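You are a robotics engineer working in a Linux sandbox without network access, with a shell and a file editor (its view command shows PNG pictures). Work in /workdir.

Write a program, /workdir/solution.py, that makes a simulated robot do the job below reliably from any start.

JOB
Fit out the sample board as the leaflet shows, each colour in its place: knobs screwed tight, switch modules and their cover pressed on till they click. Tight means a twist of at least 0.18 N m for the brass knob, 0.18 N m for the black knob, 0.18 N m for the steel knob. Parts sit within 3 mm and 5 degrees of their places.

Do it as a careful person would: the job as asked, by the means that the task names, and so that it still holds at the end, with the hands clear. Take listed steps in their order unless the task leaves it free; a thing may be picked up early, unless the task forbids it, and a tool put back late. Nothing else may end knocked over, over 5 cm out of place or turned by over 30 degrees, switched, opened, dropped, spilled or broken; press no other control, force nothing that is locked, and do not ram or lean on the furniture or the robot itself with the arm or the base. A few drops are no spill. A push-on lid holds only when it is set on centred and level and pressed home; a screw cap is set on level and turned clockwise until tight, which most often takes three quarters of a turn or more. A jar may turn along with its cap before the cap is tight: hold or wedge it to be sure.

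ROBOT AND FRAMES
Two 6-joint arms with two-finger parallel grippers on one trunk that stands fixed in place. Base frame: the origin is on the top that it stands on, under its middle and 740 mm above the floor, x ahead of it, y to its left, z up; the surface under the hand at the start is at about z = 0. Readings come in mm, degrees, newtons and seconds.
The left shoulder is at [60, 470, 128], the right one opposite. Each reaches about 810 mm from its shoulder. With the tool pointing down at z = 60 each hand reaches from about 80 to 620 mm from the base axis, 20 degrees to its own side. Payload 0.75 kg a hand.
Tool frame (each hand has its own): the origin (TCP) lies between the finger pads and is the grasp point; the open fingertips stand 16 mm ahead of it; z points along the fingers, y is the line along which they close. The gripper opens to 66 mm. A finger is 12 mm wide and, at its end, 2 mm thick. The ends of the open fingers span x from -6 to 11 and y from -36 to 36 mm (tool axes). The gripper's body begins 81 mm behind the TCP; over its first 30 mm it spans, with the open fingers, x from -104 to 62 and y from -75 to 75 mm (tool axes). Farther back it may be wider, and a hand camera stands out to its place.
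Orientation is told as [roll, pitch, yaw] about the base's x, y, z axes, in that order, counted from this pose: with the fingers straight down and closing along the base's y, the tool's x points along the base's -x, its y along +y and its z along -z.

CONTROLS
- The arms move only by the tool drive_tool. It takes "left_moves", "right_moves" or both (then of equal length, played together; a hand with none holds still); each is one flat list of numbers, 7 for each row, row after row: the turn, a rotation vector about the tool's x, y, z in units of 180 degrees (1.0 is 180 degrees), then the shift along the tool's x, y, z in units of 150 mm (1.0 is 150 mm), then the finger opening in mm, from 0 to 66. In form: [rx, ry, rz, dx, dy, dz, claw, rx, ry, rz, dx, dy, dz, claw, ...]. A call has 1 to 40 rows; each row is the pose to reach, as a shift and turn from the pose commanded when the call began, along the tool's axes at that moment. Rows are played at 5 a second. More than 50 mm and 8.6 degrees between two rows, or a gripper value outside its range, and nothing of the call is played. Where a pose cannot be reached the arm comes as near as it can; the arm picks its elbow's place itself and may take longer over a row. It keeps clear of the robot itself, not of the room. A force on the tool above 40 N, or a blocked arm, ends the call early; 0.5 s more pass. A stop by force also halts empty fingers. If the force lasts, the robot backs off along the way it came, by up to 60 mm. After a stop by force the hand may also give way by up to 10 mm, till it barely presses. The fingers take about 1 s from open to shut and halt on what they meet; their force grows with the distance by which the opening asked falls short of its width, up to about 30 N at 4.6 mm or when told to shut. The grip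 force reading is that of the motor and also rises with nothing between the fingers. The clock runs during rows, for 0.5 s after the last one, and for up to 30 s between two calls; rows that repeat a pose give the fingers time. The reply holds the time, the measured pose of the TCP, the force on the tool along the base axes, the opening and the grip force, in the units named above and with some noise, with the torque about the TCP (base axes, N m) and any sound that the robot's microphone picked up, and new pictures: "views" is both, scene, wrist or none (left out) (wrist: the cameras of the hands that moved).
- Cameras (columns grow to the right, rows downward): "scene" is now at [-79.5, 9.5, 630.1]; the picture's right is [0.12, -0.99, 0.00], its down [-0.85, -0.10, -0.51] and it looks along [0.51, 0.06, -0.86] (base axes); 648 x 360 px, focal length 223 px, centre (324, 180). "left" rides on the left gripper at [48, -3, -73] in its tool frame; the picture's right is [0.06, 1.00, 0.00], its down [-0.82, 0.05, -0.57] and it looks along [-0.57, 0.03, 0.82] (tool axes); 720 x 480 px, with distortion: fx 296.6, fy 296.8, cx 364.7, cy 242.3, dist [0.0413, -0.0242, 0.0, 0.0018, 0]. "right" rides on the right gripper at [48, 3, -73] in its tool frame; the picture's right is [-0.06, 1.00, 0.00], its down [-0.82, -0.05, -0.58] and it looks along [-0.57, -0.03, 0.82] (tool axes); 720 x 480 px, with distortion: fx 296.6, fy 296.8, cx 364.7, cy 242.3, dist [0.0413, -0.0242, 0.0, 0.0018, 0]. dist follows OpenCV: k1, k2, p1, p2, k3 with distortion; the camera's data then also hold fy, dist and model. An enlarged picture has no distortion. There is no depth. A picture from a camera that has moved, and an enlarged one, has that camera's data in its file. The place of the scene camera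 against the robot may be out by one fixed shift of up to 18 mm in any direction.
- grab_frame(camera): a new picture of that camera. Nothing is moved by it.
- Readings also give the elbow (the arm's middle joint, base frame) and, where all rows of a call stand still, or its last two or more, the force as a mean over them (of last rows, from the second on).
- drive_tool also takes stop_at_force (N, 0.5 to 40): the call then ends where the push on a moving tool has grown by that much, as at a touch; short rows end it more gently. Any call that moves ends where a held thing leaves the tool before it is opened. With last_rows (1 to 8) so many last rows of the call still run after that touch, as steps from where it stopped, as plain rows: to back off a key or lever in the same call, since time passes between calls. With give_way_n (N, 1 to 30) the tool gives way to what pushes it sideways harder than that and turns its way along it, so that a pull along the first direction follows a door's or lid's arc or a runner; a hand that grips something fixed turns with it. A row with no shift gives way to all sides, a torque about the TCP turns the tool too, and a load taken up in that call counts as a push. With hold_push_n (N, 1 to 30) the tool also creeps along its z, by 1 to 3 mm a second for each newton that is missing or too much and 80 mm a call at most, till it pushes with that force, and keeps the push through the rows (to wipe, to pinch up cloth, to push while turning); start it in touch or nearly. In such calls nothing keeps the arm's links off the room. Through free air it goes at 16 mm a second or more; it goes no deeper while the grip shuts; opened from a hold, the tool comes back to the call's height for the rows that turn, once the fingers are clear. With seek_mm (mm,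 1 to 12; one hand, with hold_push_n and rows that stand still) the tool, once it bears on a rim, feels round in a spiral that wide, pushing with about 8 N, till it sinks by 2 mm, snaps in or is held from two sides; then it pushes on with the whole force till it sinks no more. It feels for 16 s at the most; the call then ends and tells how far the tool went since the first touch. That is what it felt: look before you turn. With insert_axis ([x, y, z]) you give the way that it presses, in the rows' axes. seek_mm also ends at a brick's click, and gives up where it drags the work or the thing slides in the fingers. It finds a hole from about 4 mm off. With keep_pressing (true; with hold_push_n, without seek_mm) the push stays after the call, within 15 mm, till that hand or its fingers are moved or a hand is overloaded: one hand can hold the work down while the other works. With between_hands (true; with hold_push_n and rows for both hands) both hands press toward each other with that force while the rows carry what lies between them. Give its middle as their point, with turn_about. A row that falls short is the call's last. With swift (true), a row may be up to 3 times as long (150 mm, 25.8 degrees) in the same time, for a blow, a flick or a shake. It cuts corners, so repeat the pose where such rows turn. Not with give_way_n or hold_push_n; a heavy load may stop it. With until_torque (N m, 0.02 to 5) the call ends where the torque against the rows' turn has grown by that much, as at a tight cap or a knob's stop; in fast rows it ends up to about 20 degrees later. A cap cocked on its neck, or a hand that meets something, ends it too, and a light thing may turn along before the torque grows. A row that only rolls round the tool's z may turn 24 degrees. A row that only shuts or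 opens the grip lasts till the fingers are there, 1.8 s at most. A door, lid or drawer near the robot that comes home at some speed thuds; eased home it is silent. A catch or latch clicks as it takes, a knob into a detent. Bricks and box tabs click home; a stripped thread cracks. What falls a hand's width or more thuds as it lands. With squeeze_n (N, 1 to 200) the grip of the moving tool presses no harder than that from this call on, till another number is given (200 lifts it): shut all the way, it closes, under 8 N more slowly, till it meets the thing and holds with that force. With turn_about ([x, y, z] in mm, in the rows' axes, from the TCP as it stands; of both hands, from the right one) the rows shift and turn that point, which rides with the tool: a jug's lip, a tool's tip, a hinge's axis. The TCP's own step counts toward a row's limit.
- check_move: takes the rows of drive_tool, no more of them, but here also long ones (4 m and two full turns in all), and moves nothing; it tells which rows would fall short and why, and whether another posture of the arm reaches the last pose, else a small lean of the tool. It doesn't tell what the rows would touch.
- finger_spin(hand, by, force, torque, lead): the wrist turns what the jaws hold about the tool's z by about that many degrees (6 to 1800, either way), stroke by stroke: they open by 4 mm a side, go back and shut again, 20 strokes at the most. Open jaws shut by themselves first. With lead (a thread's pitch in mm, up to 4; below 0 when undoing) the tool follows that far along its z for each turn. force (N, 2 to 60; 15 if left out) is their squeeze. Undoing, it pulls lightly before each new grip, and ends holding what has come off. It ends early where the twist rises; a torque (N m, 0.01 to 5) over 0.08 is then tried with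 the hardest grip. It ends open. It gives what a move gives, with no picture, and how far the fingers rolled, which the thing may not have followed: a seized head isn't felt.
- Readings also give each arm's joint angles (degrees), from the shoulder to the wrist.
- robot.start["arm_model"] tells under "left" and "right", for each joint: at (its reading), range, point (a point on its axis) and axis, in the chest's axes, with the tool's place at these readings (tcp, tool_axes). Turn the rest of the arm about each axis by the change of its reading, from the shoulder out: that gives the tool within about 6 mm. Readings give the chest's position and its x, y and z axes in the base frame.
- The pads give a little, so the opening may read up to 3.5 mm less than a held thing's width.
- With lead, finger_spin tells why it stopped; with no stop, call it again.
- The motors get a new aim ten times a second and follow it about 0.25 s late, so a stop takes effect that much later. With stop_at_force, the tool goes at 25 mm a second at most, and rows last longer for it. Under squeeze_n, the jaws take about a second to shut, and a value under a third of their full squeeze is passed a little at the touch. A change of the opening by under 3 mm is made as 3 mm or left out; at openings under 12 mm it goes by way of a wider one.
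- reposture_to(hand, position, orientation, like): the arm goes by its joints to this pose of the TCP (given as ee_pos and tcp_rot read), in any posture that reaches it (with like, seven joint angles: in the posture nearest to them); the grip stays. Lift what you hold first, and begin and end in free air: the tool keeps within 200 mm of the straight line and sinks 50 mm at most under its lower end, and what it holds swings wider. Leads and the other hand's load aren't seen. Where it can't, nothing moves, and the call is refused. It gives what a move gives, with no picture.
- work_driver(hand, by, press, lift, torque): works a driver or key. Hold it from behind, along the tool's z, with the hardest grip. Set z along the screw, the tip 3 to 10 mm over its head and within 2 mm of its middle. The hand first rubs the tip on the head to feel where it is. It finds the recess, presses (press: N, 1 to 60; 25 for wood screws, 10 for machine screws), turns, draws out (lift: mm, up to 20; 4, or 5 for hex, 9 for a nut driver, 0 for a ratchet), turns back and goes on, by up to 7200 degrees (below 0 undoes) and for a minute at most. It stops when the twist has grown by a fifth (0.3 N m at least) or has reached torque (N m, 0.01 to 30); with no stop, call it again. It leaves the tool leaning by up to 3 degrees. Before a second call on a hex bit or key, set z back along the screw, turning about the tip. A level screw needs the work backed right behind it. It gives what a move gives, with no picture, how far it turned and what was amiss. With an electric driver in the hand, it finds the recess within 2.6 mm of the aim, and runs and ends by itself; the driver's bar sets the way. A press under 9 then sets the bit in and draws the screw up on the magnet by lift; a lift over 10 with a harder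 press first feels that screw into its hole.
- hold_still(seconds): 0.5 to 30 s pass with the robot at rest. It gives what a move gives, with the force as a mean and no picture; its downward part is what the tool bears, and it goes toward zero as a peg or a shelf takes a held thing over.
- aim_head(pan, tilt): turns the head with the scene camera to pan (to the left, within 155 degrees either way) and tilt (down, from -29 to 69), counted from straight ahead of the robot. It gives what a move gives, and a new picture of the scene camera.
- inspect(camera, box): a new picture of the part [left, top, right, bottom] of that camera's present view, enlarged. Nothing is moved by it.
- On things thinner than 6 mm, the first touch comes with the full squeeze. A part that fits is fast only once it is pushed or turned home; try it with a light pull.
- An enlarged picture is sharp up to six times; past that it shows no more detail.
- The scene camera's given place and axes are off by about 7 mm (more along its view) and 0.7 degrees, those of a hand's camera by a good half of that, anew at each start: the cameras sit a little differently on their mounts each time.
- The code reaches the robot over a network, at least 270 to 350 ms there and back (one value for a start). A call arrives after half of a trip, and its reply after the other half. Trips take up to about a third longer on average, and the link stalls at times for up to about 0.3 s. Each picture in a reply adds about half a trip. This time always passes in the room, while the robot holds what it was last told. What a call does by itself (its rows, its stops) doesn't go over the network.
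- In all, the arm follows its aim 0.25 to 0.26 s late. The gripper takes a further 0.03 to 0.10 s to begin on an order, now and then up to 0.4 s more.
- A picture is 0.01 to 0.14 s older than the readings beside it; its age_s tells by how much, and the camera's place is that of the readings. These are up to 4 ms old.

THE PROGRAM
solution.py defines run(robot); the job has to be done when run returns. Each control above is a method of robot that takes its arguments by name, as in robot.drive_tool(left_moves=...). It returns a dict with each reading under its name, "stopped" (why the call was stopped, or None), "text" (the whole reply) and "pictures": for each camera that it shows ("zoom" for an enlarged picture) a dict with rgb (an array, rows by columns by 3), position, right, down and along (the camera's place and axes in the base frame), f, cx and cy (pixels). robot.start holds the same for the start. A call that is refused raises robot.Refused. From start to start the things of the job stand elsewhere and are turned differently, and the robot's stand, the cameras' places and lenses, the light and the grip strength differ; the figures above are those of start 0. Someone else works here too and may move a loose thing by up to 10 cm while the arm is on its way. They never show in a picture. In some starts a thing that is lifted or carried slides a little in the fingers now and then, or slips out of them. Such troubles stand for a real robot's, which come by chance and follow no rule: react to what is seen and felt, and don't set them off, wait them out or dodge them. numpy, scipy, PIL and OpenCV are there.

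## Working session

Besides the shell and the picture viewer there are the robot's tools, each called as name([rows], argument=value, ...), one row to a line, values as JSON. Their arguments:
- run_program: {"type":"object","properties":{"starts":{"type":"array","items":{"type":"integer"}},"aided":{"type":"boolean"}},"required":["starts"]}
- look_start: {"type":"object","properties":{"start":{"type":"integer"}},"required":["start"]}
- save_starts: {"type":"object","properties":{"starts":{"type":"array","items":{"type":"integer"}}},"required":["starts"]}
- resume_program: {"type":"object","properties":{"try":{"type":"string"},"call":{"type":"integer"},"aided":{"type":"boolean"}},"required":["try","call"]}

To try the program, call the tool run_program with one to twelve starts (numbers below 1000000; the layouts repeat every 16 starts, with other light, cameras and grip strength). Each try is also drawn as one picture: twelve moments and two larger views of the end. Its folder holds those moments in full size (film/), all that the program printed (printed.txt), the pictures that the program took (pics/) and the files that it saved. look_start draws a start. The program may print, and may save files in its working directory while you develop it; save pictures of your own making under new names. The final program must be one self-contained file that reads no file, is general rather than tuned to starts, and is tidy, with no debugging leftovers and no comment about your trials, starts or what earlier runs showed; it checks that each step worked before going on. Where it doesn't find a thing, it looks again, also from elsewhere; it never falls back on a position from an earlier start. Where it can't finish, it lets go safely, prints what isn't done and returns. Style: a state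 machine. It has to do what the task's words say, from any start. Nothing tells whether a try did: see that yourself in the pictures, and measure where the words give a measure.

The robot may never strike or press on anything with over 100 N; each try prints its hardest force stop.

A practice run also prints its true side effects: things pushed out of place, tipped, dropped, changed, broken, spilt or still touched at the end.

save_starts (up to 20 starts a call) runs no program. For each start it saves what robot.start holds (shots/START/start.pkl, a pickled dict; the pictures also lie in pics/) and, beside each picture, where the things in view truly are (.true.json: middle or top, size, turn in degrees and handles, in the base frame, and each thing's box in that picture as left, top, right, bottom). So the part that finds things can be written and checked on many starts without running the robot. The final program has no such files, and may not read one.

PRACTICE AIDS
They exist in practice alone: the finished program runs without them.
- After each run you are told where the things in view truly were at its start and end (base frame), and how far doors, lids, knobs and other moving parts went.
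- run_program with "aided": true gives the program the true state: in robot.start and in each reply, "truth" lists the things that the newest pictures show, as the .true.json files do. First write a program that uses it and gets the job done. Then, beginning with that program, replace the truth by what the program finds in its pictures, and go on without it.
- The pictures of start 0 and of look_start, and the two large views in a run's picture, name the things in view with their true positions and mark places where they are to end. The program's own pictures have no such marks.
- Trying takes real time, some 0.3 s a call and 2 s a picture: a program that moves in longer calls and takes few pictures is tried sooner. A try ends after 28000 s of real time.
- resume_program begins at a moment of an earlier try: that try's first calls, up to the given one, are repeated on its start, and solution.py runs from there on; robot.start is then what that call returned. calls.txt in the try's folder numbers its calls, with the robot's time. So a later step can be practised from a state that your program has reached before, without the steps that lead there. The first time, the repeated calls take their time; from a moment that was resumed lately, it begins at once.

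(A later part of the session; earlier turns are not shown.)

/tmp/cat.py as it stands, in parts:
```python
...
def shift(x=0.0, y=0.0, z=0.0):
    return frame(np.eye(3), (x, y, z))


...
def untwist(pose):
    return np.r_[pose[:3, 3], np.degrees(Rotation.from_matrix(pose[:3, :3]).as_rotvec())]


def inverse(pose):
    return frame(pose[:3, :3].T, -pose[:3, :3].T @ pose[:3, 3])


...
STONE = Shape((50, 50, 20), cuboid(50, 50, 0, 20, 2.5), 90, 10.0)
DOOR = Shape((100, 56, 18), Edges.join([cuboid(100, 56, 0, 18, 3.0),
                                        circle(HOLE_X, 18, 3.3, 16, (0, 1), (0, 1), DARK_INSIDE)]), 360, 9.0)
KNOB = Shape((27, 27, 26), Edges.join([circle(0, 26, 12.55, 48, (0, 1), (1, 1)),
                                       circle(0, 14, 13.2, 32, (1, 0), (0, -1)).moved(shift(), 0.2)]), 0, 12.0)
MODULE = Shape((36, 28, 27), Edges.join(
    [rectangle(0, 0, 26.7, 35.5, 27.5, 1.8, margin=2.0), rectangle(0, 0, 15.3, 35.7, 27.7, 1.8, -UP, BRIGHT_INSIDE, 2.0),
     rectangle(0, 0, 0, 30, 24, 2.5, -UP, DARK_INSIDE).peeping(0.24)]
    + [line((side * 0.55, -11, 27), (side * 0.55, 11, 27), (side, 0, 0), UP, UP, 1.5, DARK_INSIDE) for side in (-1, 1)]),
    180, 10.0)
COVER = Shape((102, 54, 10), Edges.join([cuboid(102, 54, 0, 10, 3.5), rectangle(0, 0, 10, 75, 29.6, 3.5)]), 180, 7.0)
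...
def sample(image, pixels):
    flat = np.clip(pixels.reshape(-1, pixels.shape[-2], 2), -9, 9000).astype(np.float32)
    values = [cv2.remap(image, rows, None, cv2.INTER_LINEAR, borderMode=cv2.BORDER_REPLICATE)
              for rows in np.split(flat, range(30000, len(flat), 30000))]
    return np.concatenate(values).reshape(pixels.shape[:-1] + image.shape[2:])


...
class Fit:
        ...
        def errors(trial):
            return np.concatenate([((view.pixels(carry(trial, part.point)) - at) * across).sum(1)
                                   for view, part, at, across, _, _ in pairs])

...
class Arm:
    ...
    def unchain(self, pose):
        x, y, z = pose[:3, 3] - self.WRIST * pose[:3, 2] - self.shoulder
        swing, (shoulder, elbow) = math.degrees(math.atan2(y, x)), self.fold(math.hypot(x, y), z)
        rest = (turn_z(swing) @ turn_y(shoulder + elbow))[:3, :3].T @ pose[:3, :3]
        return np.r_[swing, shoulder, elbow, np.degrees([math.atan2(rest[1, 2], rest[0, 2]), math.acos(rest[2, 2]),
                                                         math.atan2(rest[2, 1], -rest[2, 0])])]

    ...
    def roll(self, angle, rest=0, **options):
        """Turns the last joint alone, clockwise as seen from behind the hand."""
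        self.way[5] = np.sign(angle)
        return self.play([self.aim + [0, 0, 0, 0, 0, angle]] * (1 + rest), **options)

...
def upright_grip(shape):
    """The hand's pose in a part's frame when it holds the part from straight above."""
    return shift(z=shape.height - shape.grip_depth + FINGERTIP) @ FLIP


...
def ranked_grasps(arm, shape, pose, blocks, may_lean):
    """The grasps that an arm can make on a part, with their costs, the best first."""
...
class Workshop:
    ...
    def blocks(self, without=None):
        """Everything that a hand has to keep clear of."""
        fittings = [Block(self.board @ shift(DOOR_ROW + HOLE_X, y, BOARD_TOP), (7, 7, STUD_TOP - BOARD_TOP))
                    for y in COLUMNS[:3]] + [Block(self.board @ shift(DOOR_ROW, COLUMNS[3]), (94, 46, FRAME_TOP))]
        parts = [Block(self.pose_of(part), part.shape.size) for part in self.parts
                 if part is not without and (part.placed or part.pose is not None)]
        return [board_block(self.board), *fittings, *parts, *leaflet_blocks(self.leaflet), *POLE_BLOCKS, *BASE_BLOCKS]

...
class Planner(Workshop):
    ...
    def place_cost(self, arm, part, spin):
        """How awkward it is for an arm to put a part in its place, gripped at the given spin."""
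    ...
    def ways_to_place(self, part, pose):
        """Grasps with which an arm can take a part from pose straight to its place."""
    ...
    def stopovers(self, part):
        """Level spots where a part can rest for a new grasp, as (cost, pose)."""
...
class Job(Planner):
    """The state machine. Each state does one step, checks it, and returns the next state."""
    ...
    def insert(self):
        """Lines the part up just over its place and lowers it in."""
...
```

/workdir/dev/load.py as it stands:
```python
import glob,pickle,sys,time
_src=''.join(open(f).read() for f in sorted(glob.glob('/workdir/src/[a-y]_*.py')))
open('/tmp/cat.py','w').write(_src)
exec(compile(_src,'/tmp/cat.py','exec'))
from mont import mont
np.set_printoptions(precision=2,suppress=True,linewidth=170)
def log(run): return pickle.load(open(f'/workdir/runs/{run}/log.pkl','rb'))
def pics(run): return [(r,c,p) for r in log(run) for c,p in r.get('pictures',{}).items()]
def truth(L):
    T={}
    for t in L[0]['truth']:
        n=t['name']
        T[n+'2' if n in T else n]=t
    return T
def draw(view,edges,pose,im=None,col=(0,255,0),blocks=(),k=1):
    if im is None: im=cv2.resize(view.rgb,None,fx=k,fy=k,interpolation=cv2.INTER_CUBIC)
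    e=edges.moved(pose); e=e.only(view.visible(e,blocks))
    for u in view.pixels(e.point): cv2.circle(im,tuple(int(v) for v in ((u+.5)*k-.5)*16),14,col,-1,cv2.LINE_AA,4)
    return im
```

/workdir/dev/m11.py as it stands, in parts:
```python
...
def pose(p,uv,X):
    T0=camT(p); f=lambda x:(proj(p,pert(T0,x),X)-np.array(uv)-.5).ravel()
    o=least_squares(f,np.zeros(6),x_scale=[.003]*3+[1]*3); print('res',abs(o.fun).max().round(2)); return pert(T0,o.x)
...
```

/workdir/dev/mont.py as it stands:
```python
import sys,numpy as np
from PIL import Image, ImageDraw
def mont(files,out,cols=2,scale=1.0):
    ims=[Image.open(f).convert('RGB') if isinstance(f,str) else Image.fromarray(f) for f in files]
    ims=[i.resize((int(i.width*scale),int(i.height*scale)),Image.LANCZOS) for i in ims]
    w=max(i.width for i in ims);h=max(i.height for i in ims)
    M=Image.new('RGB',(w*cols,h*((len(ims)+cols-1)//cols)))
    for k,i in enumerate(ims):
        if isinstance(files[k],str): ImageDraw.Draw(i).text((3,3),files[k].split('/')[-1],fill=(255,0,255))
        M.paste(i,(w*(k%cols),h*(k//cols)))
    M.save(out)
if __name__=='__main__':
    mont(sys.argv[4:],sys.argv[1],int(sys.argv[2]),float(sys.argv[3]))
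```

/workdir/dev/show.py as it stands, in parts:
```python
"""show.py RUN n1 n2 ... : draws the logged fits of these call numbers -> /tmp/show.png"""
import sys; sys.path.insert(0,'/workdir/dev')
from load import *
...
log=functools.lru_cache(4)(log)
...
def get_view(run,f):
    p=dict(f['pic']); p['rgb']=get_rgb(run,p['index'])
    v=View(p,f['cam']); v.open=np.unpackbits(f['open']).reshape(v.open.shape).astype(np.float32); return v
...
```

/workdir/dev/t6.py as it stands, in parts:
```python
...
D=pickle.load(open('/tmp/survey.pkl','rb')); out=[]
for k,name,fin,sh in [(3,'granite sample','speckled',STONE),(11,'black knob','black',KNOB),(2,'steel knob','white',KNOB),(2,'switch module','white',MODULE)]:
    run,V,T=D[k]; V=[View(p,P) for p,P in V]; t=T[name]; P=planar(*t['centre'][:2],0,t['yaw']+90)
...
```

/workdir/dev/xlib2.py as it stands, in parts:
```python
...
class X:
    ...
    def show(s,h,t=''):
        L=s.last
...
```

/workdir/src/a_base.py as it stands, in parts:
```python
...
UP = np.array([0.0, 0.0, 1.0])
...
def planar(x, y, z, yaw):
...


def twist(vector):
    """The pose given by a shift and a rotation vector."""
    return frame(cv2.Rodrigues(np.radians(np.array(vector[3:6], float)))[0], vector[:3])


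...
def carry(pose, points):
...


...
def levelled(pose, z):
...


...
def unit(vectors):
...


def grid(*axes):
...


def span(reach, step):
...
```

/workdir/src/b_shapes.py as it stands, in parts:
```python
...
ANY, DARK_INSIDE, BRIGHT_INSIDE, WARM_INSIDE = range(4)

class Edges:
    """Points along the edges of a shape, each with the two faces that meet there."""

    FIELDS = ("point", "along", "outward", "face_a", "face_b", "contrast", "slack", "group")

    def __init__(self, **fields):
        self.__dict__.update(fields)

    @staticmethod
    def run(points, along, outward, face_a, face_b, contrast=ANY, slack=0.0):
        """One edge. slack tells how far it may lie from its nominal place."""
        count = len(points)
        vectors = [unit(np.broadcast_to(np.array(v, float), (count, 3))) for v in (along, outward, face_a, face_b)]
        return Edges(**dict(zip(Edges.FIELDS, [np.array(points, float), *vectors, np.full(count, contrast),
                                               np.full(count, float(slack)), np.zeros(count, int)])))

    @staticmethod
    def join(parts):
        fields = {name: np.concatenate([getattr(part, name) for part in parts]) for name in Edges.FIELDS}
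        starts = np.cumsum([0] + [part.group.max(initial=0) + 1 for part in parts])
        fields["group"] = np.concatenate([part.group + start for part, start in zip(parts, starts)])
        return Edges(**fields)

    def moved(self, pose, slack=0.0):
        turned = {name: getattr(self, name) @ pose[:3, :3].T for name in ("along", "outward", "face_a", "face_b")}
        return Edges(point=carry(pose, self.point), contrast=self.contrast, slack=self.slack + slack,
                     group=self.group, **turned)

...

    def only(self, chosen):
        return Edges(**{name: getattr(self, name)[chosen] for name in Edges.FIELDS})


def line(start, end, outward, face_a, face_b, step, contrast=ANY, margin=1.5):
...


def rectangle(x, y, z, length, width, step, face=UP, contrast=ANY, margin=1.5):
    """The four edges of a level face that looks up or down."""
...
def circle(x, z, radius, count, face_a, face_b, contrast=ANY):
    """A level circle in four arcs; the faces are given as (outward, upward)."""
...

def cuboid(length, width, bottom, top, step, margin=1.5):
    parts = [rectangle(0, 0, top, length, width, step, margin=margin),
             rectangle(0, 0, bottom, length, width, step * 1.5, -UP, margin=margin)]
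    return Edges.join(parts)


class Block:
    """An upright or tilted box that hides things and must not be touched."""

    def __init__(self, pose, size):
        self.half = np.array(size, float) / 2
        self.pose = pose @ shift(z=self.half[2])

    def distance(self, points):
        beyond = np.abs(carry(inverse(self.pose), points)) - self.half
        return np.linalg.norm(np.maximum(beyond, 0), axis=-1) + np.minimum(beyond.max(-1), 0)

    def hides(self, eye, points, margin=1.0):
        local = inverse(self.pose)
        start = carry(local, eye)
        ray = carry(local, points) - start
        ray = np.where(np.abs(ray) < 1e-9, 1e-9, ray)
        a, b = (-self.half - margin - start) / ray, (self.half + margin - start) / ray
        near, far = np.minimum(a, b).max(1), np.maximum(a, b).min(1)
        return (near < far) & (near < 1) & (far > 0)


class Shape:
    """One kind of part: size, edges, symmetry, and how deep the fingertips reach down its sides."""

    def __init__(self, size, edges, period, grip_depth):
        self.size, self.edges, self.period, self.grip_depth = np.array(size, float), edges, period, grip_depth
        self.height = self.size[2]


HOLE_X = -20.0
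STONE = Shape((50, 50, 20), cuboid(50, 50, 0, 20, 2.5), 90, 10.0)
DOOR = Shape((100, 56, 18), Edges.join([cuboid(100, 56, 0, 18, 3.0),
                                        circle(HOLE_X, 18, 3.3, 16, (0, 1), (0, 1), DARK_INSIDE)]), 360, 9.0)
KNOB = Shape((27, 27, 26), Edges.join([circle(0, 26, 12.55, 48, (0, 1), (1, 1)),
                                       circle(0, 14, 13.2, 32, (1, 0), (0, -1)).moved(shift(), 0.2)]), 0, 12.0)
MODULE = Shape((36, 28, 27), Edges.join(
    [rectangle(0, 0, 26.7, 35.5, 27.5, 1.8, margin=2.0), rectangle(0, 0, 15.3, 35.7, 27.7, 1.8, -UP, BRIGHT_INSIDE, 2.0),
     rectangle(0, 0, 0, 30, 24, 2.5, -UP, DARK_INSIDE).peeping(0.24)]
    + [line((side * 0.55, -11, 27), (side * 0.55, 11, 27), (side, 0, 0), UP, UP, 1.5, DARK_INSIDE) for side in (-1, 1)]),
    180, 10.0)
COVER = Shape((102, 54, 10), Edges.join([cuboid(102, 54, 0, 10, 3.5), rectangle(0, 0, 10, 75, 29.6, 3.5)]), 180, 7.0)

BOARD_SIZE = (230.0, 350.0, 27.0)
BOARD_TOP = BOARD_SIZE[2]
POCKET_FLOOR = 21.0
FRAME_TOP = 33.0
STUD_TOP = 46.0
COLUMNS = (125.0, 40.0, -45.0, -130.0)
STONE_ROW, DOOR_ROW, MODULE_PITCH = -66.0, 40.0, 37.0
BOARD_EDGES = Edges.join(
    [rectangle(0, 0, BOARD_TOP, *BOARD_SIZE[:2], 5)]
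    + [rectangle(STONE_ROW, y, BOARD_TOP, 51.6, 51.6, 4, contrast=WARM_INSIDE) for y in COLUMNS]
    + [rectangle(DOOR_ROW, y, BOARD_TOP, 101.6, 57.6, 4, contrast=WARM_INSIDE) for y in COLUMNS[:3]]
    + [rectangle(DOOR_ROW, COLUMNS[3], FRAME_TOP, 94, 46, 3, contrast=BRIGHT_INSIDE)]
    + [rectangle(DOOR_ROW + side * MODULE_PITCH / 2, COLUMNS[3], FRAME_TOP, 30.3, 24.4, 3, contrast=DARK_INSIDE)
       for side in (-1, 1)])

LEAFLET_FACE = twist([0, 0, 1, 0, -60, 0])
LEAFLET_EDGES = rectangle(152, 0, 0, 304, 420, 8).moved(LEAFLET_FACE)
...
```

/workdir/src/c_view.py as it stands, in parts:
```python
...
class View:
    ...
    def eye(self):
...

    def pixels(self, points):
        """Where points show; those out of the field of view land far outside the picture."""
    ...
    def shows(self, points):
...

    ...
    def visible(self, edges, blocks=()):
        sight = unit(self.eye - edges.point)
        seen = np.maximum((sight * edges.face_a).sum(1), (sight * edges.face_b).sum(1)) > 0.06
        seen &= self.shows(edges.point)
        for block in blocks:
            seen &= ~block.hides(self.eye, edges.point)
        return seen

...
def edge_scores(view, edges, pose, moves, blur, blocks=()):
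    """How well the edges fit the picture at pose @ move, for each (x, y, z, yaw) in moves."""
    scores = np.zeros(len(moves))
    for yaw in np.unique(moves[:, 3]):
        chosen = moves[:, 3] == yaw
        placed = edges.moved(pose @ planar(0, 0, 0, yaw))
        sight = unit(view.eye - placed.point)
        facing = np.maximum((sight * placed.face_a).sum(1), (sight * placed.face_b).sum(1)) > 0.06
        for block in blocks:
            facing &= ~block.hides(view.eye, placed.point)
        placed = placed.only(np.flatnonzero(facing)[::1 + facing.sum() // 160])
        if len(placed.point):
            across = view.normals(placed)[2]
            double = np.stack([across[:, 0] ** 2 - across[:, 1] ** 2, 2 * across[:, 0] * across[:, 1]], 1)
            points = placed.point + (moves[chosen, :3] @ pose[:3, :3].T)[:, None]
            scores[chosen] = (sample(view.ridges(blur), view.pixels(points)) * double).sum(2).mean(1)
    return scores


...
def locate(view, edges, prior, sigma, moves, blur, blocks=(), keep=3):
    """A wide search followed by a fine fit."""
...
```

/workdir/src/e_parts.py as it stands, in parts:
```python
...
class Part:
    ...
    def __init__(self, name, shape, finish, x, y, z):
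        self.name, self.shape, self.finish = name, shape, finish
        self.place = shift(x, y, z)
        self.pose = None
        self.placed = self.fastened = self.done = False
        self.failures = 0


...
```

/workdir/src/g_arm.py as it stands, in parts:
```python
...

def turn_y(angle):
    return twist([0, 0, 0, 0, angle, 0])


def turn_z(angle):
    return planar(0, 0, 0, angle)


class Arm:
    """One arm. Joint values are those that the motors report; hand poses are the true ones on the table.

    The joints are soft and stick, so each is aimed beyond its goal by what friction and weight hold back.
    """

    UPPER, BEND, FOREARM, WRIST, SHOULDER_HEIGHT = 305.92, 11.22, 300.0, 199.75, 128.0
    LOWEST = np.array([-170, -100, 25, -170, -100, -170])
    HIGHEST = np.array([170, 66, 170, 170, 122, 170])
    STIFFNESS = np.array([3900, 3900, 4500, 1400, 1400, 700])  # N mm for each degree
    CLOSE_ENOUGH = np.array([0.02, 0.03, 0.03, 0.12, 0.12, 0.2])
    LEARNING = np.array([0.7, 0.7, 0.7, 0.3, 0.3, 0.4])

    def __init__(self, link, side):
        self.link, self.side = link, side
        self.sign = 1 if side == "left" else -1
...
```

```bash
cd /workdir; for s in 35 37 38; do grep -B16 -m1 "SETBACK choose" runs/020_start$s/trace.txt | grep -A16 "STATE choose" | cut -c1-100 | tail -7; done; python3 - <<'P'
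import pickle
for s in (35,37,38):
    L=pickle.load(open(f'/workdir/runs/020_start{s}/log.pkl','rb'))
    ts=[c for c in L['calls'] if c['call']=='check_move' and 'fall short' in c['text']]
    print(s,len(ts))
    for c in ts[:2]: print('   ',c['n'],len(list(c['args'].values())[0])//7,c['text'][:520])
P
grep -B9 -m1 "SETBACK insert" runs/020_start38/trace.txt | cut -c1-150; python3 dev/show.py 020_start38 $(grep -m1 "SETBACK insert" runs/020_start38/trace.txt | cut -c1-4) 367
```

```text
 204   357 STATE choose terrazzo sample
 204   357   travel right short -24.34 1 0 0
 206   362   refused left 3.39 0 (0 0)
 207   362   refused left 9.39 0 (0 0)
 207   362 SETBACK choose the blue door cannot be reached
 303   531 STATE choose white door
 303   531 SETBACK choose the green door cannot be reached
 307   539   refused left 36.94 180 (0 30)
 308   539   refused left 39.45 180 (0 10)
 309   539   refused left 39.76 180 (0 10)
 310   539   refused left 40.16 180 (0 10)
 311   539   refused left 40.27 180 (0 30)
 312   539   refused left 43.49 180 (0 10)
 312   539 SETBACK choose the white door cannot be reached
35 16
    206 32 left hand would fall short: row 20, 21, 22, 23, 24, 25, 26, 27, 28, 29, 30, 31, 32 (row 20: joint 6 at its end (1 is at the shoulder); short by 5.0 mm and 66.0 degrees; another posture of the arm reaches the last pose)
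    207 32 left hand would fall short: row 20, 21, 22, 23, 24, 25, 26, 27, 28, 29, 30, 31, 32 (row 20: joint 6 at its end (1 is at the shoulder); short by 5.0 mm and 66.0 degrees; another posture of the arm reaches the last pose)
37 0
38 12
    301 32 left hand would fall short: row 19, 20, 21, 22, 23, 24, 25, 26, 27, 28, 29, 30, 31, 32 (row 19: joint 6 at its end (1 is at the shoulder); short by 4.0 mm and 155.0 degrees; another posture of the arm reaches the last pose)
    302 32 left hand would fall short: row 19, 20, 21, 22, 23, 24, 25, 26, 27, 28, 29, 30, 31, 32 (row 19: joint 6 at its end (1 is at the shoulder); short by 4.0 mm and 155.0 degrees; another posture of the arm reaches the last pose)
 379   663   circle 0.00 height 43.57 miss [1.40 0.20 -0.00 -0.16 -0.03 0.05] [-1.5, 2.8, 4.7]
 380   668   circle 1.20 height 43.77 miss [1.01 0.81 -0.00 -0.07 0.17 0.16] [-0.7, 0.6, -1.6]
 381   674   circle 2.00 height 43.27 miss [0.81 -0.59 -0.00 0.04 0.09 -0.44] [-2.8, 3.2, 5.4]
 382   676   lower 40.98 miss [1.90 -0.41 -0.01 -0.05 -0.23 0.15] [2.6, -1.8, 9.0]
 383   678   lower 39.28 miss [2.50 -0.12 -0.01 -0.24 -0.44 0.53] [1.5, -0.1, 9.3]
 384   681   lower 37.17 miss [2.69 -0.22 -0.01 -0.63 -0.65 0.02] [3.3, -3.2, 8.8]
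 385   683   lower 37.17 miss [2.69 -0.12 -0.01 -0.63 -0.65 0.02] [1.1, -0.5, 7.0]
 386   689   circle 3.00 height 37.18 miss [2.01 0.19 -0.01 -0.14 -0.33 0.13] [0.4, 1.5, 4.6]
 389   692   held [-5.00 -0.23 -2.22 0.10 12.69 -0.01] change [-5.00 -0.25 -4.18 -0.06 12.77 0.16] 0.41 0.39 55
 389   692 SETBACK insert the white door is not as it should be between the fingers
```

View /tmp/show.png

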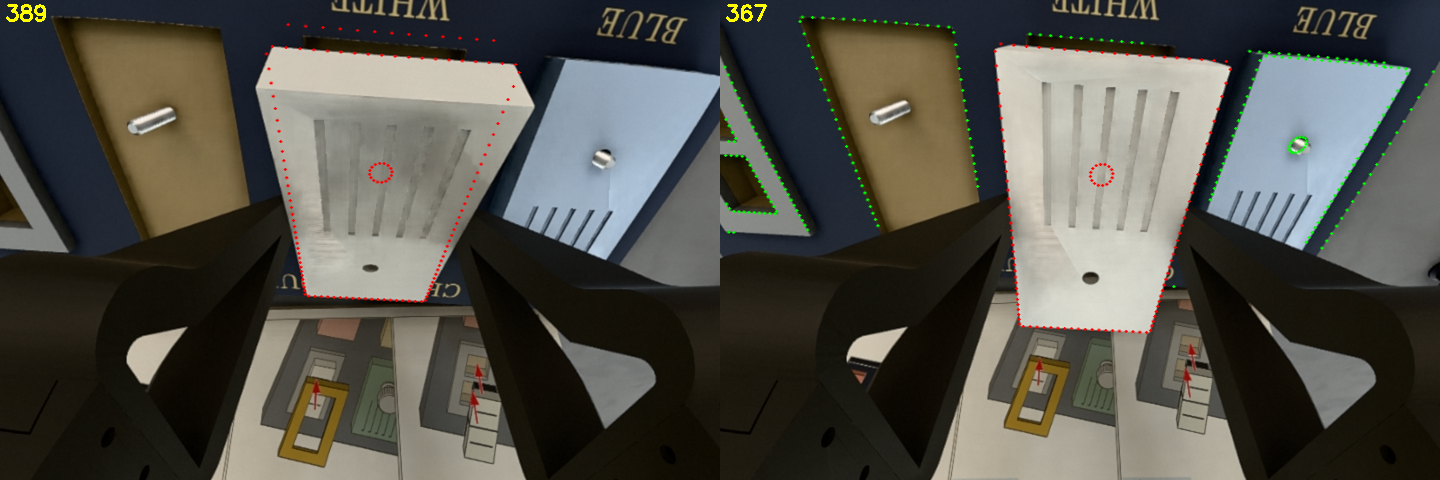

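```bash
cd /workdir; cat >> dev/load.py <<'P'
def dbg(*a): pass
def dbg_fit(*a): pass
def snap(run,n,state=None):
    """the Job as it was at a STATE line"""
    L=log(run); k=[k for k in L['snaps'] if k[0]==n and (not state or k[1]==state)][-1]; S=pickle.loads(L['snaps'][k])
    class R:
        start=dict(S['last'],pictures={s:dict(right=[1,0,0],down=[0,1,0],along=[0,0,1],position=[0,0,0]) for s in('left','right')})
    job=Job(R()); SH=dict(STONE=STONE,DOOR=DOOR,KNOB=KNOB,MODULE=MODULE,COVER=COVER)
    def un(v):
        if isinstance(v,list): return [un(x) for x in v]
        if isinstance(v,tuple) and v and isinstance(v[0],str) and v[0].startswith('@'):
            if v[0]=='@obj':
                o=object.__new__(globals()[v[1]]); o.__dict__.update({k:un(x) for k,x in v[2].items()}); return o
            return {'@arm':lambda:job.arms[v[1]],'@part':lambda:job.parts[v[1]],'@shape':lambda:SH[v[1]],'@link':lambda:job.link,'@state':lambda:getattr(job,v[1])}[v[0]]()
        return v
    for o,d in zip([job]+job.arms+job.parts,[S['job']]+S['arms']+S['parts']): o.__dict__.update({k:un(v) for k,v in d.items()})
    return job
P
python3 - <<'P'
import sys; sys.path.insert(0,'dev')
from load import *
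j=snap('020_start37',303,'choose'); p=j.parts[6]
print(untwist(p.pose),untwist(j.board),untwist(j.leaflet))
for a in j.arms:
    print(a.side,[j.place_cost(a,p,s) for s in (0,180)],[(round(c,1),g.spin) for c,g in ranked_grasps(a,p.shape,p.pose,j.blocks(p),False)], a.unchain(j.board@p.place@upright_grip(DOOR)))
print([(c,untwist(s)[:3],len(j.ways_to_place(p,s))) for c,s in j.stopovers(p)])
P
```

```text
[270.02 289.34   0.     0.     0.     2.24] [362.3   41.6    0.     0.     0.     0.97] [531.33  74.94   0.     0.     0.    -5.35]
left [None, None] [(0.0, 0), (3.0, 180)] [-54.03  57.01  32.16   0.    90.82 -55.  ]
right [None, None] [] [53.72 54.91 36.25  0.   88.85 52.75]
[(0.0, array([294.2 , 165.47,  41.  ]), 0), (0.0, array([295.64,  80.48,  41.  ]), 0), (0.0, array([297.07,  -4.5 ,  41.  ]), 0), (0.0, array([298.51, -89.49,  41.  ]), 0), (np.float64(6.010398644698074), array([ 140., -120.,    0.]), 0), (np.float64(6.010398644698074), array([140., 120.,   0.]), 0), (np.float64(3.393368352153736), array([ 340., -300.,    0.]), 0), (np.float64(3.5590169943749475), array([ 340., -280.,    0.]), 0), (np.float64(4.820027472320129), array([400., 320.,   0.]), 0), (np.float64(5.015564437074637), array([400., 340.,   0.]), 0)]
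```

```bash
cd /workdir; python3 - <<'P'
import sys; sys.path.insert(0,'dev')
from load import *
S=pickle.load(open('shots/0/start.pkl','rb')); print([(j['at'],j['range']) for j in S['arm_model']['right']['joints']] if 'joints' in S['arm_model']['right'] else S['arm_model']['right'])
j=snap('020_start37',303,'choose'); p=j.parts[6]
for a in j.arms:
    print(a.errors)
    for h in (0,28,36,50):
        print(a.side,h,a.unchain(inverse(a.base)@shift(z=h)@j.board@p.place@upright_grip(DOOR)@inverse(a.tool))-a.errors[:6])
import glob
for d in sorted(glob.glob('runs/020*')):
    L=log(d[5:]); print(d[-2:],L['arms'][0][1][:6],L['arms'][1][1][:6],untwist(L['board'])[:2], min(c[s+'_joint angles'][3] for c in L['calls'] if 'left_ee_pos' in c for s in ('left','right')))
P
grep -n "joint 4\|joint 3" runs/0*/trace.txt | head -3
```

```text
{'at': [51.57, 13.88, 0.0, 73.71, 0.0, 93.56, 51.18], 'range': [[-175.0, 175.0], [-104.0, 70.0], [0.0, 0.0], [2.0, 178.0], [-175.0, 175.0], [-105.0, 126.0], [-175.0, 175.0]], 'point': [[60.0, -470.0, -48.0], [60.0, -470.0, 0.0], [60.0, -470.0, 0.0], [140.7, -368.3, 277.0], [264.9, -211.8, 285.4], [327.0, -133.5, 289.6], [325.7, -135.2, 184.8]], 'axis': [[0.0, 0.0, 1.0], [-0.7833, 0.6216, 0.0], [0.0, 0.0, 0.0], [-0.7833, 0.6216, 0.0], [0.6211, 0.7826, 0.0419], [-0.7833, 0.6216, -0.0001], [-0.0125, -0.0159, -0.9998]], 'slides': [False, False, False, False, False, False, False], 'tcp': [324.6, -136.7, 89.8], 'tool_axes': [[-0.9999, -0.0059, 0.0118], [-0.006, 0.9999, -0.0158], [-0.0117, -0.0159, -0.9998]]}
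[ 1.08 -0.07 -0.02 -0.35  1.39  1.53  0.38  1.3   0.47 -0.06  0.1  -0.02  0.41  0.12 -0.28  0.04  0.16  0.01]
left 0 [-55.28  57.52  31.33   0.62  89.77 -56.72]
left 28 [-55.28  59.08  22.92   0.62  96.63 -56.69]
left 36 [-55.29  60.61  18.34   0.62  99.68 -56.68]
left 50 [-55.29  62.85  11.24   0.63 104.54 -56.66]
[ 0.37 -0.03 -0.38  2.18 -2.5  -0.64 -0.16 -1.31  0.12  0.08  0.12 -0.02  0.48  0.08 -0.03 -0.08  0.32 -0.  ]
right 0 [53.54 55.42 35.57 -2.62 91.79 53.56]
right 28 [53.55 56.04 29.02 -2.62 97.72 53.52]
right 36 [53.55 56.64 26.31 -2.63 99.83 53.51]
right 50 [ 53.55  59.01  18.92  -2.63 104.84  53.47]
32 [ 0.57 -0.03 -0.32 -1.51 -1.1  -1.11] [-0.15 -0.02  0.02  0.6  -1.9   0.48] [365.15  34.71] 27.7
33 [-1.37  0.22 -0.46  1.67 -2.91  3.09] [-0.64  0.31 -0.55 -0.54  1.65 -0.22] [362.72  32.31] 28.4
34 [ 0.47  0.07 -0.19 -0.22 -0.71  2.7 ] [ 1.32 -0.   -0.49 -2.22 -2.68  0.56] [264.79 -61.08] 40.8
35 [ 0.56  0.16 -0.09 -0.69  2.97 -0.97] [ 1.03 -0.04  0.02 -2.    0.97 -2.82] [253.38 -64.81] 41.2
36 [ 0.81  0.28 -0.02 -3.19 -1.49  0.15] [ 0.02  0.1   0.52 -1.19 -1.05 -1.07] [308.71 -13.19] 47.6
37 [ 1.08 -0.07 -0.02 -0.35  1.39  1.53] [ 0.37 -0.03 -0.38  2.18 -2.5  -0.64] [361.86  41.27] 46.2
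38 [-0.33  0.33 -0.42  1.19  0.32  2.36] [ 1.53 -0.09  0.15 -3.66 -1.56 -2.93] [360.58  34.76] 37.0
39 [ 1.4  -0.01  0.08 -3.65  0.81  0.87] [ 0.48 -0.05  0.01 -0.88 -0.1  -1.65] [357.31 -65.28] 26.7
40 [ 0.57  0.66 -0.88 -2.01  0.42 -0.96] [ 0.66  0.07  0.2  -2.72 -0.5   3.31] [310.86 -17.3 ] 50.6
41 [-1.01  0.44 -0.53  1.64 -1.84  1.41] [-1.49 -0.54 -0.05  3.36 -0.19 -1.52] [364.21 -15.35] 38.7
42 [-0.15  0.25 -0.42 -0.6  -0.71  3.7 ] [-0.33 -0.    0.14  0.2   0.09  0.9 ] [311.45 -16.74] 50.0
43 [-1.32  0.74  0.22  4.1   0.43 -1.32] [-0.32 -0.08 -0.36  1.27  1.53  1.17] [354.88 -62.74] 28.1
```

```bash
cd /workdir; mkdir -p old; cp -r src old/src_020; cat > dev/ed.py <<'P'
def sub(f,a,b,n=1):
    s=open('/workdir/src/'+f).read(); assert s.count(a)>=1,(f,a); open('/workdir/src/'+f,'w').write(s.replace(a,b,n))
def between(f,a,b,new):
    s=open('/workdir/src/'+f).read(); i=s.index(a); j=len(s) if b is None else s.index(b,i); open('/workdir/src/'+f,'w').write(s[:i]+new+s[j:])
P
python3 - <<'P'
import sys; sys.path.insert(0,'dev')
from ed import *
sub('a_base.py','''def twist(vector):''','''def turn_z(angle):
    return planar(0, 0, 0, angle)


def turn_x(angle):
    return twist([0, 0, 0, angle, 0, 0])


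def turn_y(angle):
    return twist([0, 0, 0, 0, angle, 0])


def twist(vector):''')
between('g_arm.py','def turn_y(angle)','class Arm:','')
between('b_shapes.py','class Edges:','    @staticmethod\n    def join','''class Edges:
    """Points along the edges of a shape, each with the two faces that meet there."""

    FIELDS = ("point", "along", "outward", "face_a", "face_b", "contrast", "slack", "group", "outline")

    def __init__(self, **fields):
        self.__dict__.update(fields)

    @staticmethod
    def run(points, along, outward, face_a, face_b, contrast=ANY):
        """One edge. Its slack, which is none at first, tells how far it may lie from its nominal place."""
        count = len(points)
        vectors = [unit(np.broadcast_to(np.array(v, float), (count, 3))) for v in (along, outward, face_a, face_b)]
        marks = [np.full(count, value) for value in (contrast, 0.0, 0, False)]
        return Edges(**dict(zip(Edges.FIELDS, [np.array(points, float), *vectors, *marks])))

''')
between('b_shapes.py','    def moved(self','    def only(self','''    def changed(self, **fields):
        return Edges(**dict(self.__dict__, **fields))

    def moved(self, pose, slack=0.0):
        turned = {name: getattr(self, name) @ pose[:3, :3].T for name in ("along", "outward", "face_a", "face_b")}
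        return self.changed(point=carry(pose, self.point), slack=self.slack + slack, **turned)

    def peeping(self, slope):
        """The same edges under an overhang: they show only to a look that is flatter than slope."""
        return self.changed(face_b=unit(self.outward - slope * UP))

    def outlined(self):
        """The same edges where they cannot be told from their own faces: they show only in the outline."""
        return self.changed(outline=np.ones(len(self.point), bool))

    def facing(self, eye):
        sight = unit(eye - self.point)
        a, b = ((sight * face).sum(-1) > 0.06 for face in (self.face_a, self.face_b))
        return np.where(self.outline, a ^ b, a | b)

''')
between('b_shapes.py','def cuboid(','class Block:','''def cuboid(length, width, bottom, top, step):
    return Edges.join([rectangle(0, 0, top, length, width, step), rectangle(0, 0, bottom, length, width, step * 1.5, -UP)])


def uprights(length, width, bottom, top, step):
    """The four upright edges of a box."""
    return Edges.join([line((x * length / 2, y * width / 2, bottom), (x * length / 2, y * width / 2, top), (x, y, 0),
                            (x, 0, 0), (0, y, 0), step) for x, y in grid([-1, 1], [-1, 1])])


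def limbs(radius, bottom, top, step):
    """The sides of an upright cylinder, which show as edges only in its outline."""
    side = line((radius, 0, bottom), (radius, 0, top), (1, 0, 0), (1, -0.27, 0), (1, 0.27, 0), step).outlined()
    return Edges.join([side.moved(turn_z(angle), 0.2) for angle in range(0, 360, 30)])


def slab(length, width, levels):
    """Points that fill level rectangles."""
    return grid(*(np.linspace(-side / 2, side / 2, 2 + int(side / 9)) for side in (length, width)), levels)


def rings(radius, levels):
    return np.vstack([circle(0, z, radius, 12, (0, 1), (0, 1)).point for z in levels])


''')
between('b_shapes.py','class Shape:','BOARD_SIZE =','''class Shape:
    """One kind of part.

    edges are those that fix its pose from above, and more_edges those that matter when it lies otherwise. hull holds
    the points on which it can rest, and tumbles the turns by which it can fall over. period is the turn after which
    it looks the same, and grip_depth tells how far the fingertips reach down its sides.
    """

    def __init__(self, size, edges, more_edges, hull, tumbles, period, grip_depth):
        self.size, self.edges, self.hull, self.tumbles = np.array(size, float), edges, hull, tumbles
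        self.wire = Edges.join([edges.changed(contrast=0 * edges.contrast), *more_edges])
        self.height, self.period, self.grip_depth = self.size[2], period, grip_depth
        self.middle = shift(z=self.height / 2)


HOLE_X = -20.0
STONE = Shape((50, 50, 20), cuboid(50, 50, 0, 20, 2.5), [uprights(50, 50, 0, 20, 3.0)],
              slab(50, 50, [0, 20]), [turn_y(90)], 90, 10.0)
DOOR = Shape((100, 56, 18),
             Edges.join([cuboid(100, 56, 0, 18, 3.0), circle(HOLE_X, 18, 3.3, 16, (0, 1), (0, 1), DARK_INSIDE)]),
             [uprights(100, 56, 0, 18, 3.0)], slab(100, 56, [0]), [], 360, 9.0)
KNOB = Shape((27, 27, 26),
             Edges.join([circle(0, 26, 12.55, 48, (0, 1), (1, 0.1)),
                         circle(0, 14, 13.2, 32, (1, 0), (0, -1)).moved(shift(), 0.2)]),
             [limbs(13.2, 14, 26, 2.0), circle(0, 0, 9, 32, (0, -1), (1, -0.45))],
             np.vstack([rings(9, [0]), rings(13.2, [14, 26])]), [turn_y(90), turn_y(73), turn_y(180)], 0, 12.0)
MODULE = Shape((36, 28, 27),
               Edges.join([rectangle(0, 0, 26.7, 35.5, 27.5, 1.8, margin=2.0),
                           rectangle(0, 0, 15.3, 35.7, 27.7, 1.8, -UP, BRIGHT_INSIDE, 2.0),
                           rectangle(0, 0, 0, 30, 24, 2.5, -UP, DARK_INSIDE).peeping(0.24)]
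                          + [line((x, -11, 27), (x, 11, 27), (x, 0, 0), UP, UP, 1.5, DARK_INSIDE) for x in (-0.55, 0.55)]),
               [uprights(35.6, 27.6, 15.3, 26.7, 2.0), uprights(30, 24, 0, 13, 2.5)],
               np.vstack([slab(30, 24, [0]), slab(36, 28, [15, 27])]), [turn_y(85), turn_x(86), turn_y(180)], 180, 10.0)
COVER = Shape((102, 54, 10), Edges.join([cuboid(102, 54, 0, 10, 3.5), rectangle(0, 0, 10, 75, 29.6, 3.5)]),
              [], slab(102, 54, [0]), [], 180, 7.0)

''')
sub('b_shapes.py','''    def hides(self, eye, points, margin=1.0):
        local = inverse(self.pose)
        start = carry(local, eye)
        ray = carry(local, points) - start
        ray = np.where(np.abs(ray) < 1e-9, 1e-9, ray)
        a, b = (-self.half - margin - start) / ray, (self.half + margin - start) / ray
        near, far = np.minimum(a, b).max(1), np.maximum(a, b).min(1)
        return (near < far) & (near < 1) & (far > 0)
''','''    def entry(self, eye, points, margin):
        """How far along the way from eye to each point the block begins, as a share of that way."""
        local = inverse(self.pose)
        start = carry(local, eye)
        ray = carry(local, points) - start
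        ray = np.where(np.abs(ray) < 1e-9, 1e-9, ray)
        a, b = (-self.half - margin - start) / ray, (self.half + margin - start) / ray
        near, far = np.minimum(a, b).max(-1), np.maximum(a, b).min(-1)
        return np.where((near < far) & (far > 0), near, np.inf)

    def hides(self, eye, points, margin=1.0):
        return self.entry(eye, points, margin) < 1
''')
sub('c_view.py','''        sight = unit(self.eye - edges.point)
        seen = np.maximum((sight * edges.face_a).sum(1), (sight * edges.face_b).sum(1)) > 0.06
        seen &= self.shows(edges.point)
''','''        seen = edges.facing(self.eye) & self.shows(edges.point)
''')
sub('c_view.py','''        sight = unit(view.eye - placed.point)
        facing = np.maximum((sight * placed.face_a).sum(1), (sight * placed.face_b).sum(1)) > 0.06
''','''        facing = placed.facing(view.eye)
''')
sub('e_parts.py','''        self.place = shift(x, y, z)
        self.pose = None
''','''        self.edges, self.wire = shape.edges, shape.wire
        if finish == "black":
            self.edges = self.wire = shape.wire.outlined()
        self.place = shift(x, y, z)
        self.pose = self.last_seen = None
''')
sub('g_arm.py','[-170, -100, 25, -170','[-170, -100, 18, -170')
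P
cat > dev/b1.py <<'P'
"""black knob fits against the truth, old and outline model"""
import sys; sys.path.insert(0,'/workdir/dev')
from show import *
ims=[]
for s in (32,33,34,36,39,40,43):
    run=f'020_start{s}'; L=log(run)
    for f in L['fits']:
        if f['part']=='black knob' and f['tag']=='part' and f['pose'][2,3]<20:
            v=get_view(run,f); row=[]
            for e in (KNOB.edges,KNOB.wire.outlined()):
                p=levelled(f['pose'],0); p[:2,3]=v.eye[:2]+(f['pose'][:2,3]-v.eye[:2])*(v.eye[2]-20)/(v.eye[2]-20-f['pose'][2,3])
                fit=locate(v,e,p,[10,10,1.5,.4,.4,10],grid(span(8,1.5),span(8,1.5),[0],[0]),3.5); row+=[fit.pose[:3,3],round(fit.support,2),round(fit.strength,2)]
            print(s,f['n'],*row)
            u=v.pixels(carry(fit.pose,[0,0,13])).astype(int); im=draw(v,e,fit.pose,k=2)
            x,y=np.clip(2*u,120,[1320,840]); ims.append(im[y-120:y+120,x-120:x+120])
ims=ims[:12]; cv2.imwrite('/tmp/show.png',np.vstack([np.hstack(ims[:6]),np.hstack(ims[6:])])[...,::-1])
P
python3 dev/b1.py
```

```text
32 471 [402.4  455.76   1.23] 0.78 0.71 [402.38 455.68   1.38] 0.77 0.76
32 474 [402.4  455.93   1.57] 0.83 0.73 [401.4  455.76   3.15] 0.75 0.75
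32 499 [402.21 456.57   1.37] 0.78 0.71 [402.66 456.66   0.6 ] 0.87 0.85
32 502 [402.39 456.65   0.93] 0.87 0.77 [401.81 456.56   1.85] 0.74 0.73
33 460 [418.56 243.46   5.96] 0.66 0.52 [420.82 241.79   0.84] 0.82 0.69
33 463 [420.35 241.96   1.2 ] 0.71 0.5 [419.59 242.68   2.83] 0.85 0.7
34 430 [110.58 195.85   0.57] 0.85 0.71 [109.2  195.72   3.18] 0.82 0.77
34 433 [110.46 195.97   0.46] 0.83 0.69 [108.17 195.74   4.26] 0.75 0.73
34 474 [ 427.63 -165.3    -0.27] 0.36 0.31 [ 425.07 -174.46   -0.13] 0.36 0.35
34 497 [ 427.65 -164.82    0.52] 0.38 0.31 [ 425.5  -174.34   -0.25] 0.35 0.33
34 513 [ 427.75 -165.03   -0.14] 0.36 0.31 [ 425.27 -173.96    0.22] 0.4 0.36
36 478 [172.77 265.5    7.71] 0.76 0.73 [175.94 265.5    1.8 ] 0.75 0.74
36 481 [176.4  265.5    1.16] 0.72 0.65 [174.94 265.53   3.61] 0.77 0.72
39 485 [534.66 274.35   0.47] 0.73 0.63 [533.51 274.25   2.59] 0.83 0.76
39 488 [534.85 274.59   0.16] 0.8 0.67 [533.41 274.42   2.33] 0.85 0.78
40 447 [469.08 296.06   0.22] 0.86 0.73 [468.27 295.76   1.87] 0.9 0.84
40 450 [469.35 295.94  -0.37] 0.88 0.74 [468.05 295.53   1.87] 0.87 0.79
43 522 [229.4  174.82   8.05] 0.71 0.66 [233.32 175.07   0.92] 0.86 0.86
43 525 [233.3  174.85   0.38] 0.85 0.78 [231.93 174.71   2.62] 0.79 0.75
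```

View /tmp/show.png

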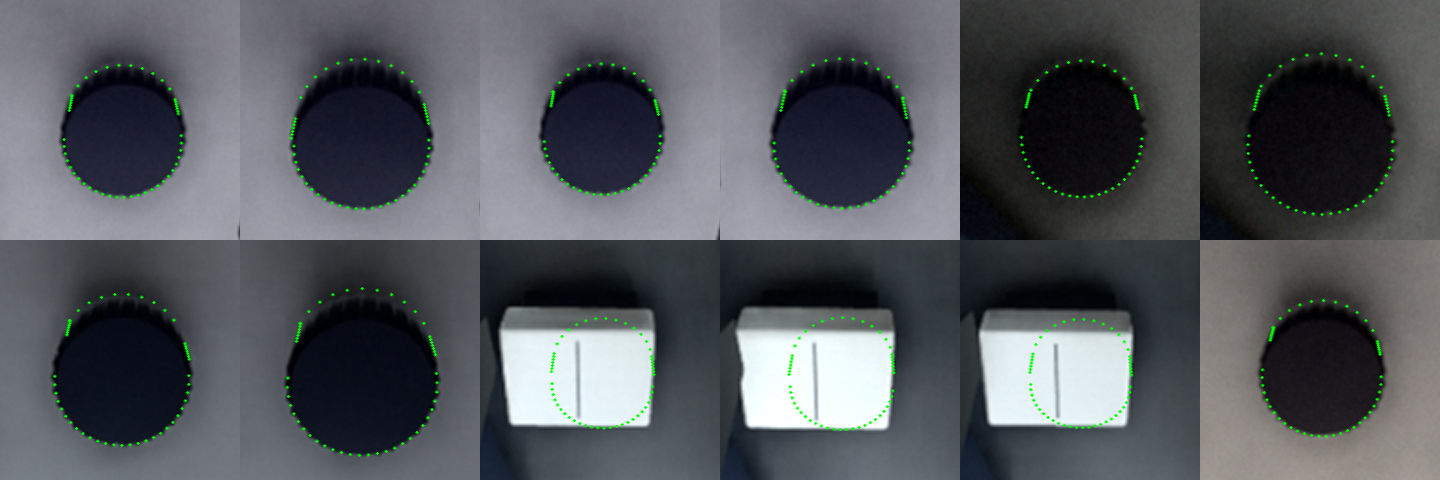

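```bash
cd /workdir; cat > dev/b2.py <<'P'
"""measures the black knob's outline"""
import sys; sys.path.insert(0,'/workdir/dev')
from show import *
D=[]
for s in (32,33,34,36,39,40,43):
    run=f'020_start{s}'; L=log(run)
    for f in L['fits']:
        if f['part']=='black knob' and f['tag']=='part' and f['pose'][2,3]<20 and not (s==34 and f['n']>440):
            v=get_view(run,f); c=v.pixels(carry(f['pose'],[0,0,22])); a=np.radians(np.arange(0,360,5.)); d=np.stack([np.cos(a),np.sin(a)],1)
            r=np.arange(20,60,.25); prof=np.mean([sample(v.smooth,c+d[:,None]*r[:,None]+k*d[:,None,::-1]*[-1,1]).mean(2) for k in (-1,0,1)],0)
            g=prof[:,4:]-prof[:,:-4]; u=c+d*r[2:-2][g.argmax(1)][:,None]
            p=levelled(f['pose'],0); p[:2,3]=v.eye[:2]+(f['pose'][:2,3]-v.eye[:2])*(v.eye[2]-20)/(v.eye[2]-20-f['pose'][2,3])
            D.append((v,u,d,p[:3,3]))
t=np.radians(np.arange(0,360,2.)); C=np.stack([np.cos(t),np.sin(t),0*t],1)
def res(x):
    r1,z1,r2,z2=x[:4]; out=[]
    for i,(v,u,d,p) in enumerate(D):
        q=p+x[4+3*i:7+3*i]; px=v.pixels(np.vstack([q+C*r1+UP*z1,q+C*r2+UP*z2]))
        hull=cv2.convexHull(px.astype(np.float32))[:,0]; e=np.roll(hull,-1,0)-hull; n=unit(e[:,::-1]*[1,-1]); n*=np.sign(((hull-hull.mean(0))*n).sum(1))[:,None]
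        out+=[((u[:,None]-hull)*n).sum(2).max(1)*.5,[q[2]/.5]]
    return np.r_[np.concatenate(out),(z1-25.3)/.1,(r1-r2)/.3]
r=least_squares(res,np.r_[13,25.3,13,15,np.zeros(3*len(D))],loss='soft_l1',f_scale=.4,diff_step=None,x_scale=1,method='trf',jac=lambda x:np.stack([(res(x+.05*e)-res(x-.05*e))/.1 for e in np.eye(len(x))],1),max_nfev=12)
print(r.x[:4],r.x[6::3],np.abs(r.fun).mean()*2)
P
python3 dev/b2.py
```

```text
[13.48 25.25 13.15 17.91] [ 0.22  1.18  0.12  0.8  -0.34 -0.04 -0.08 -0.   -0.22  0.34 -0.33  0.03 -0.3  -0.16 -0.02  0.19] 0.32590627067327904
```

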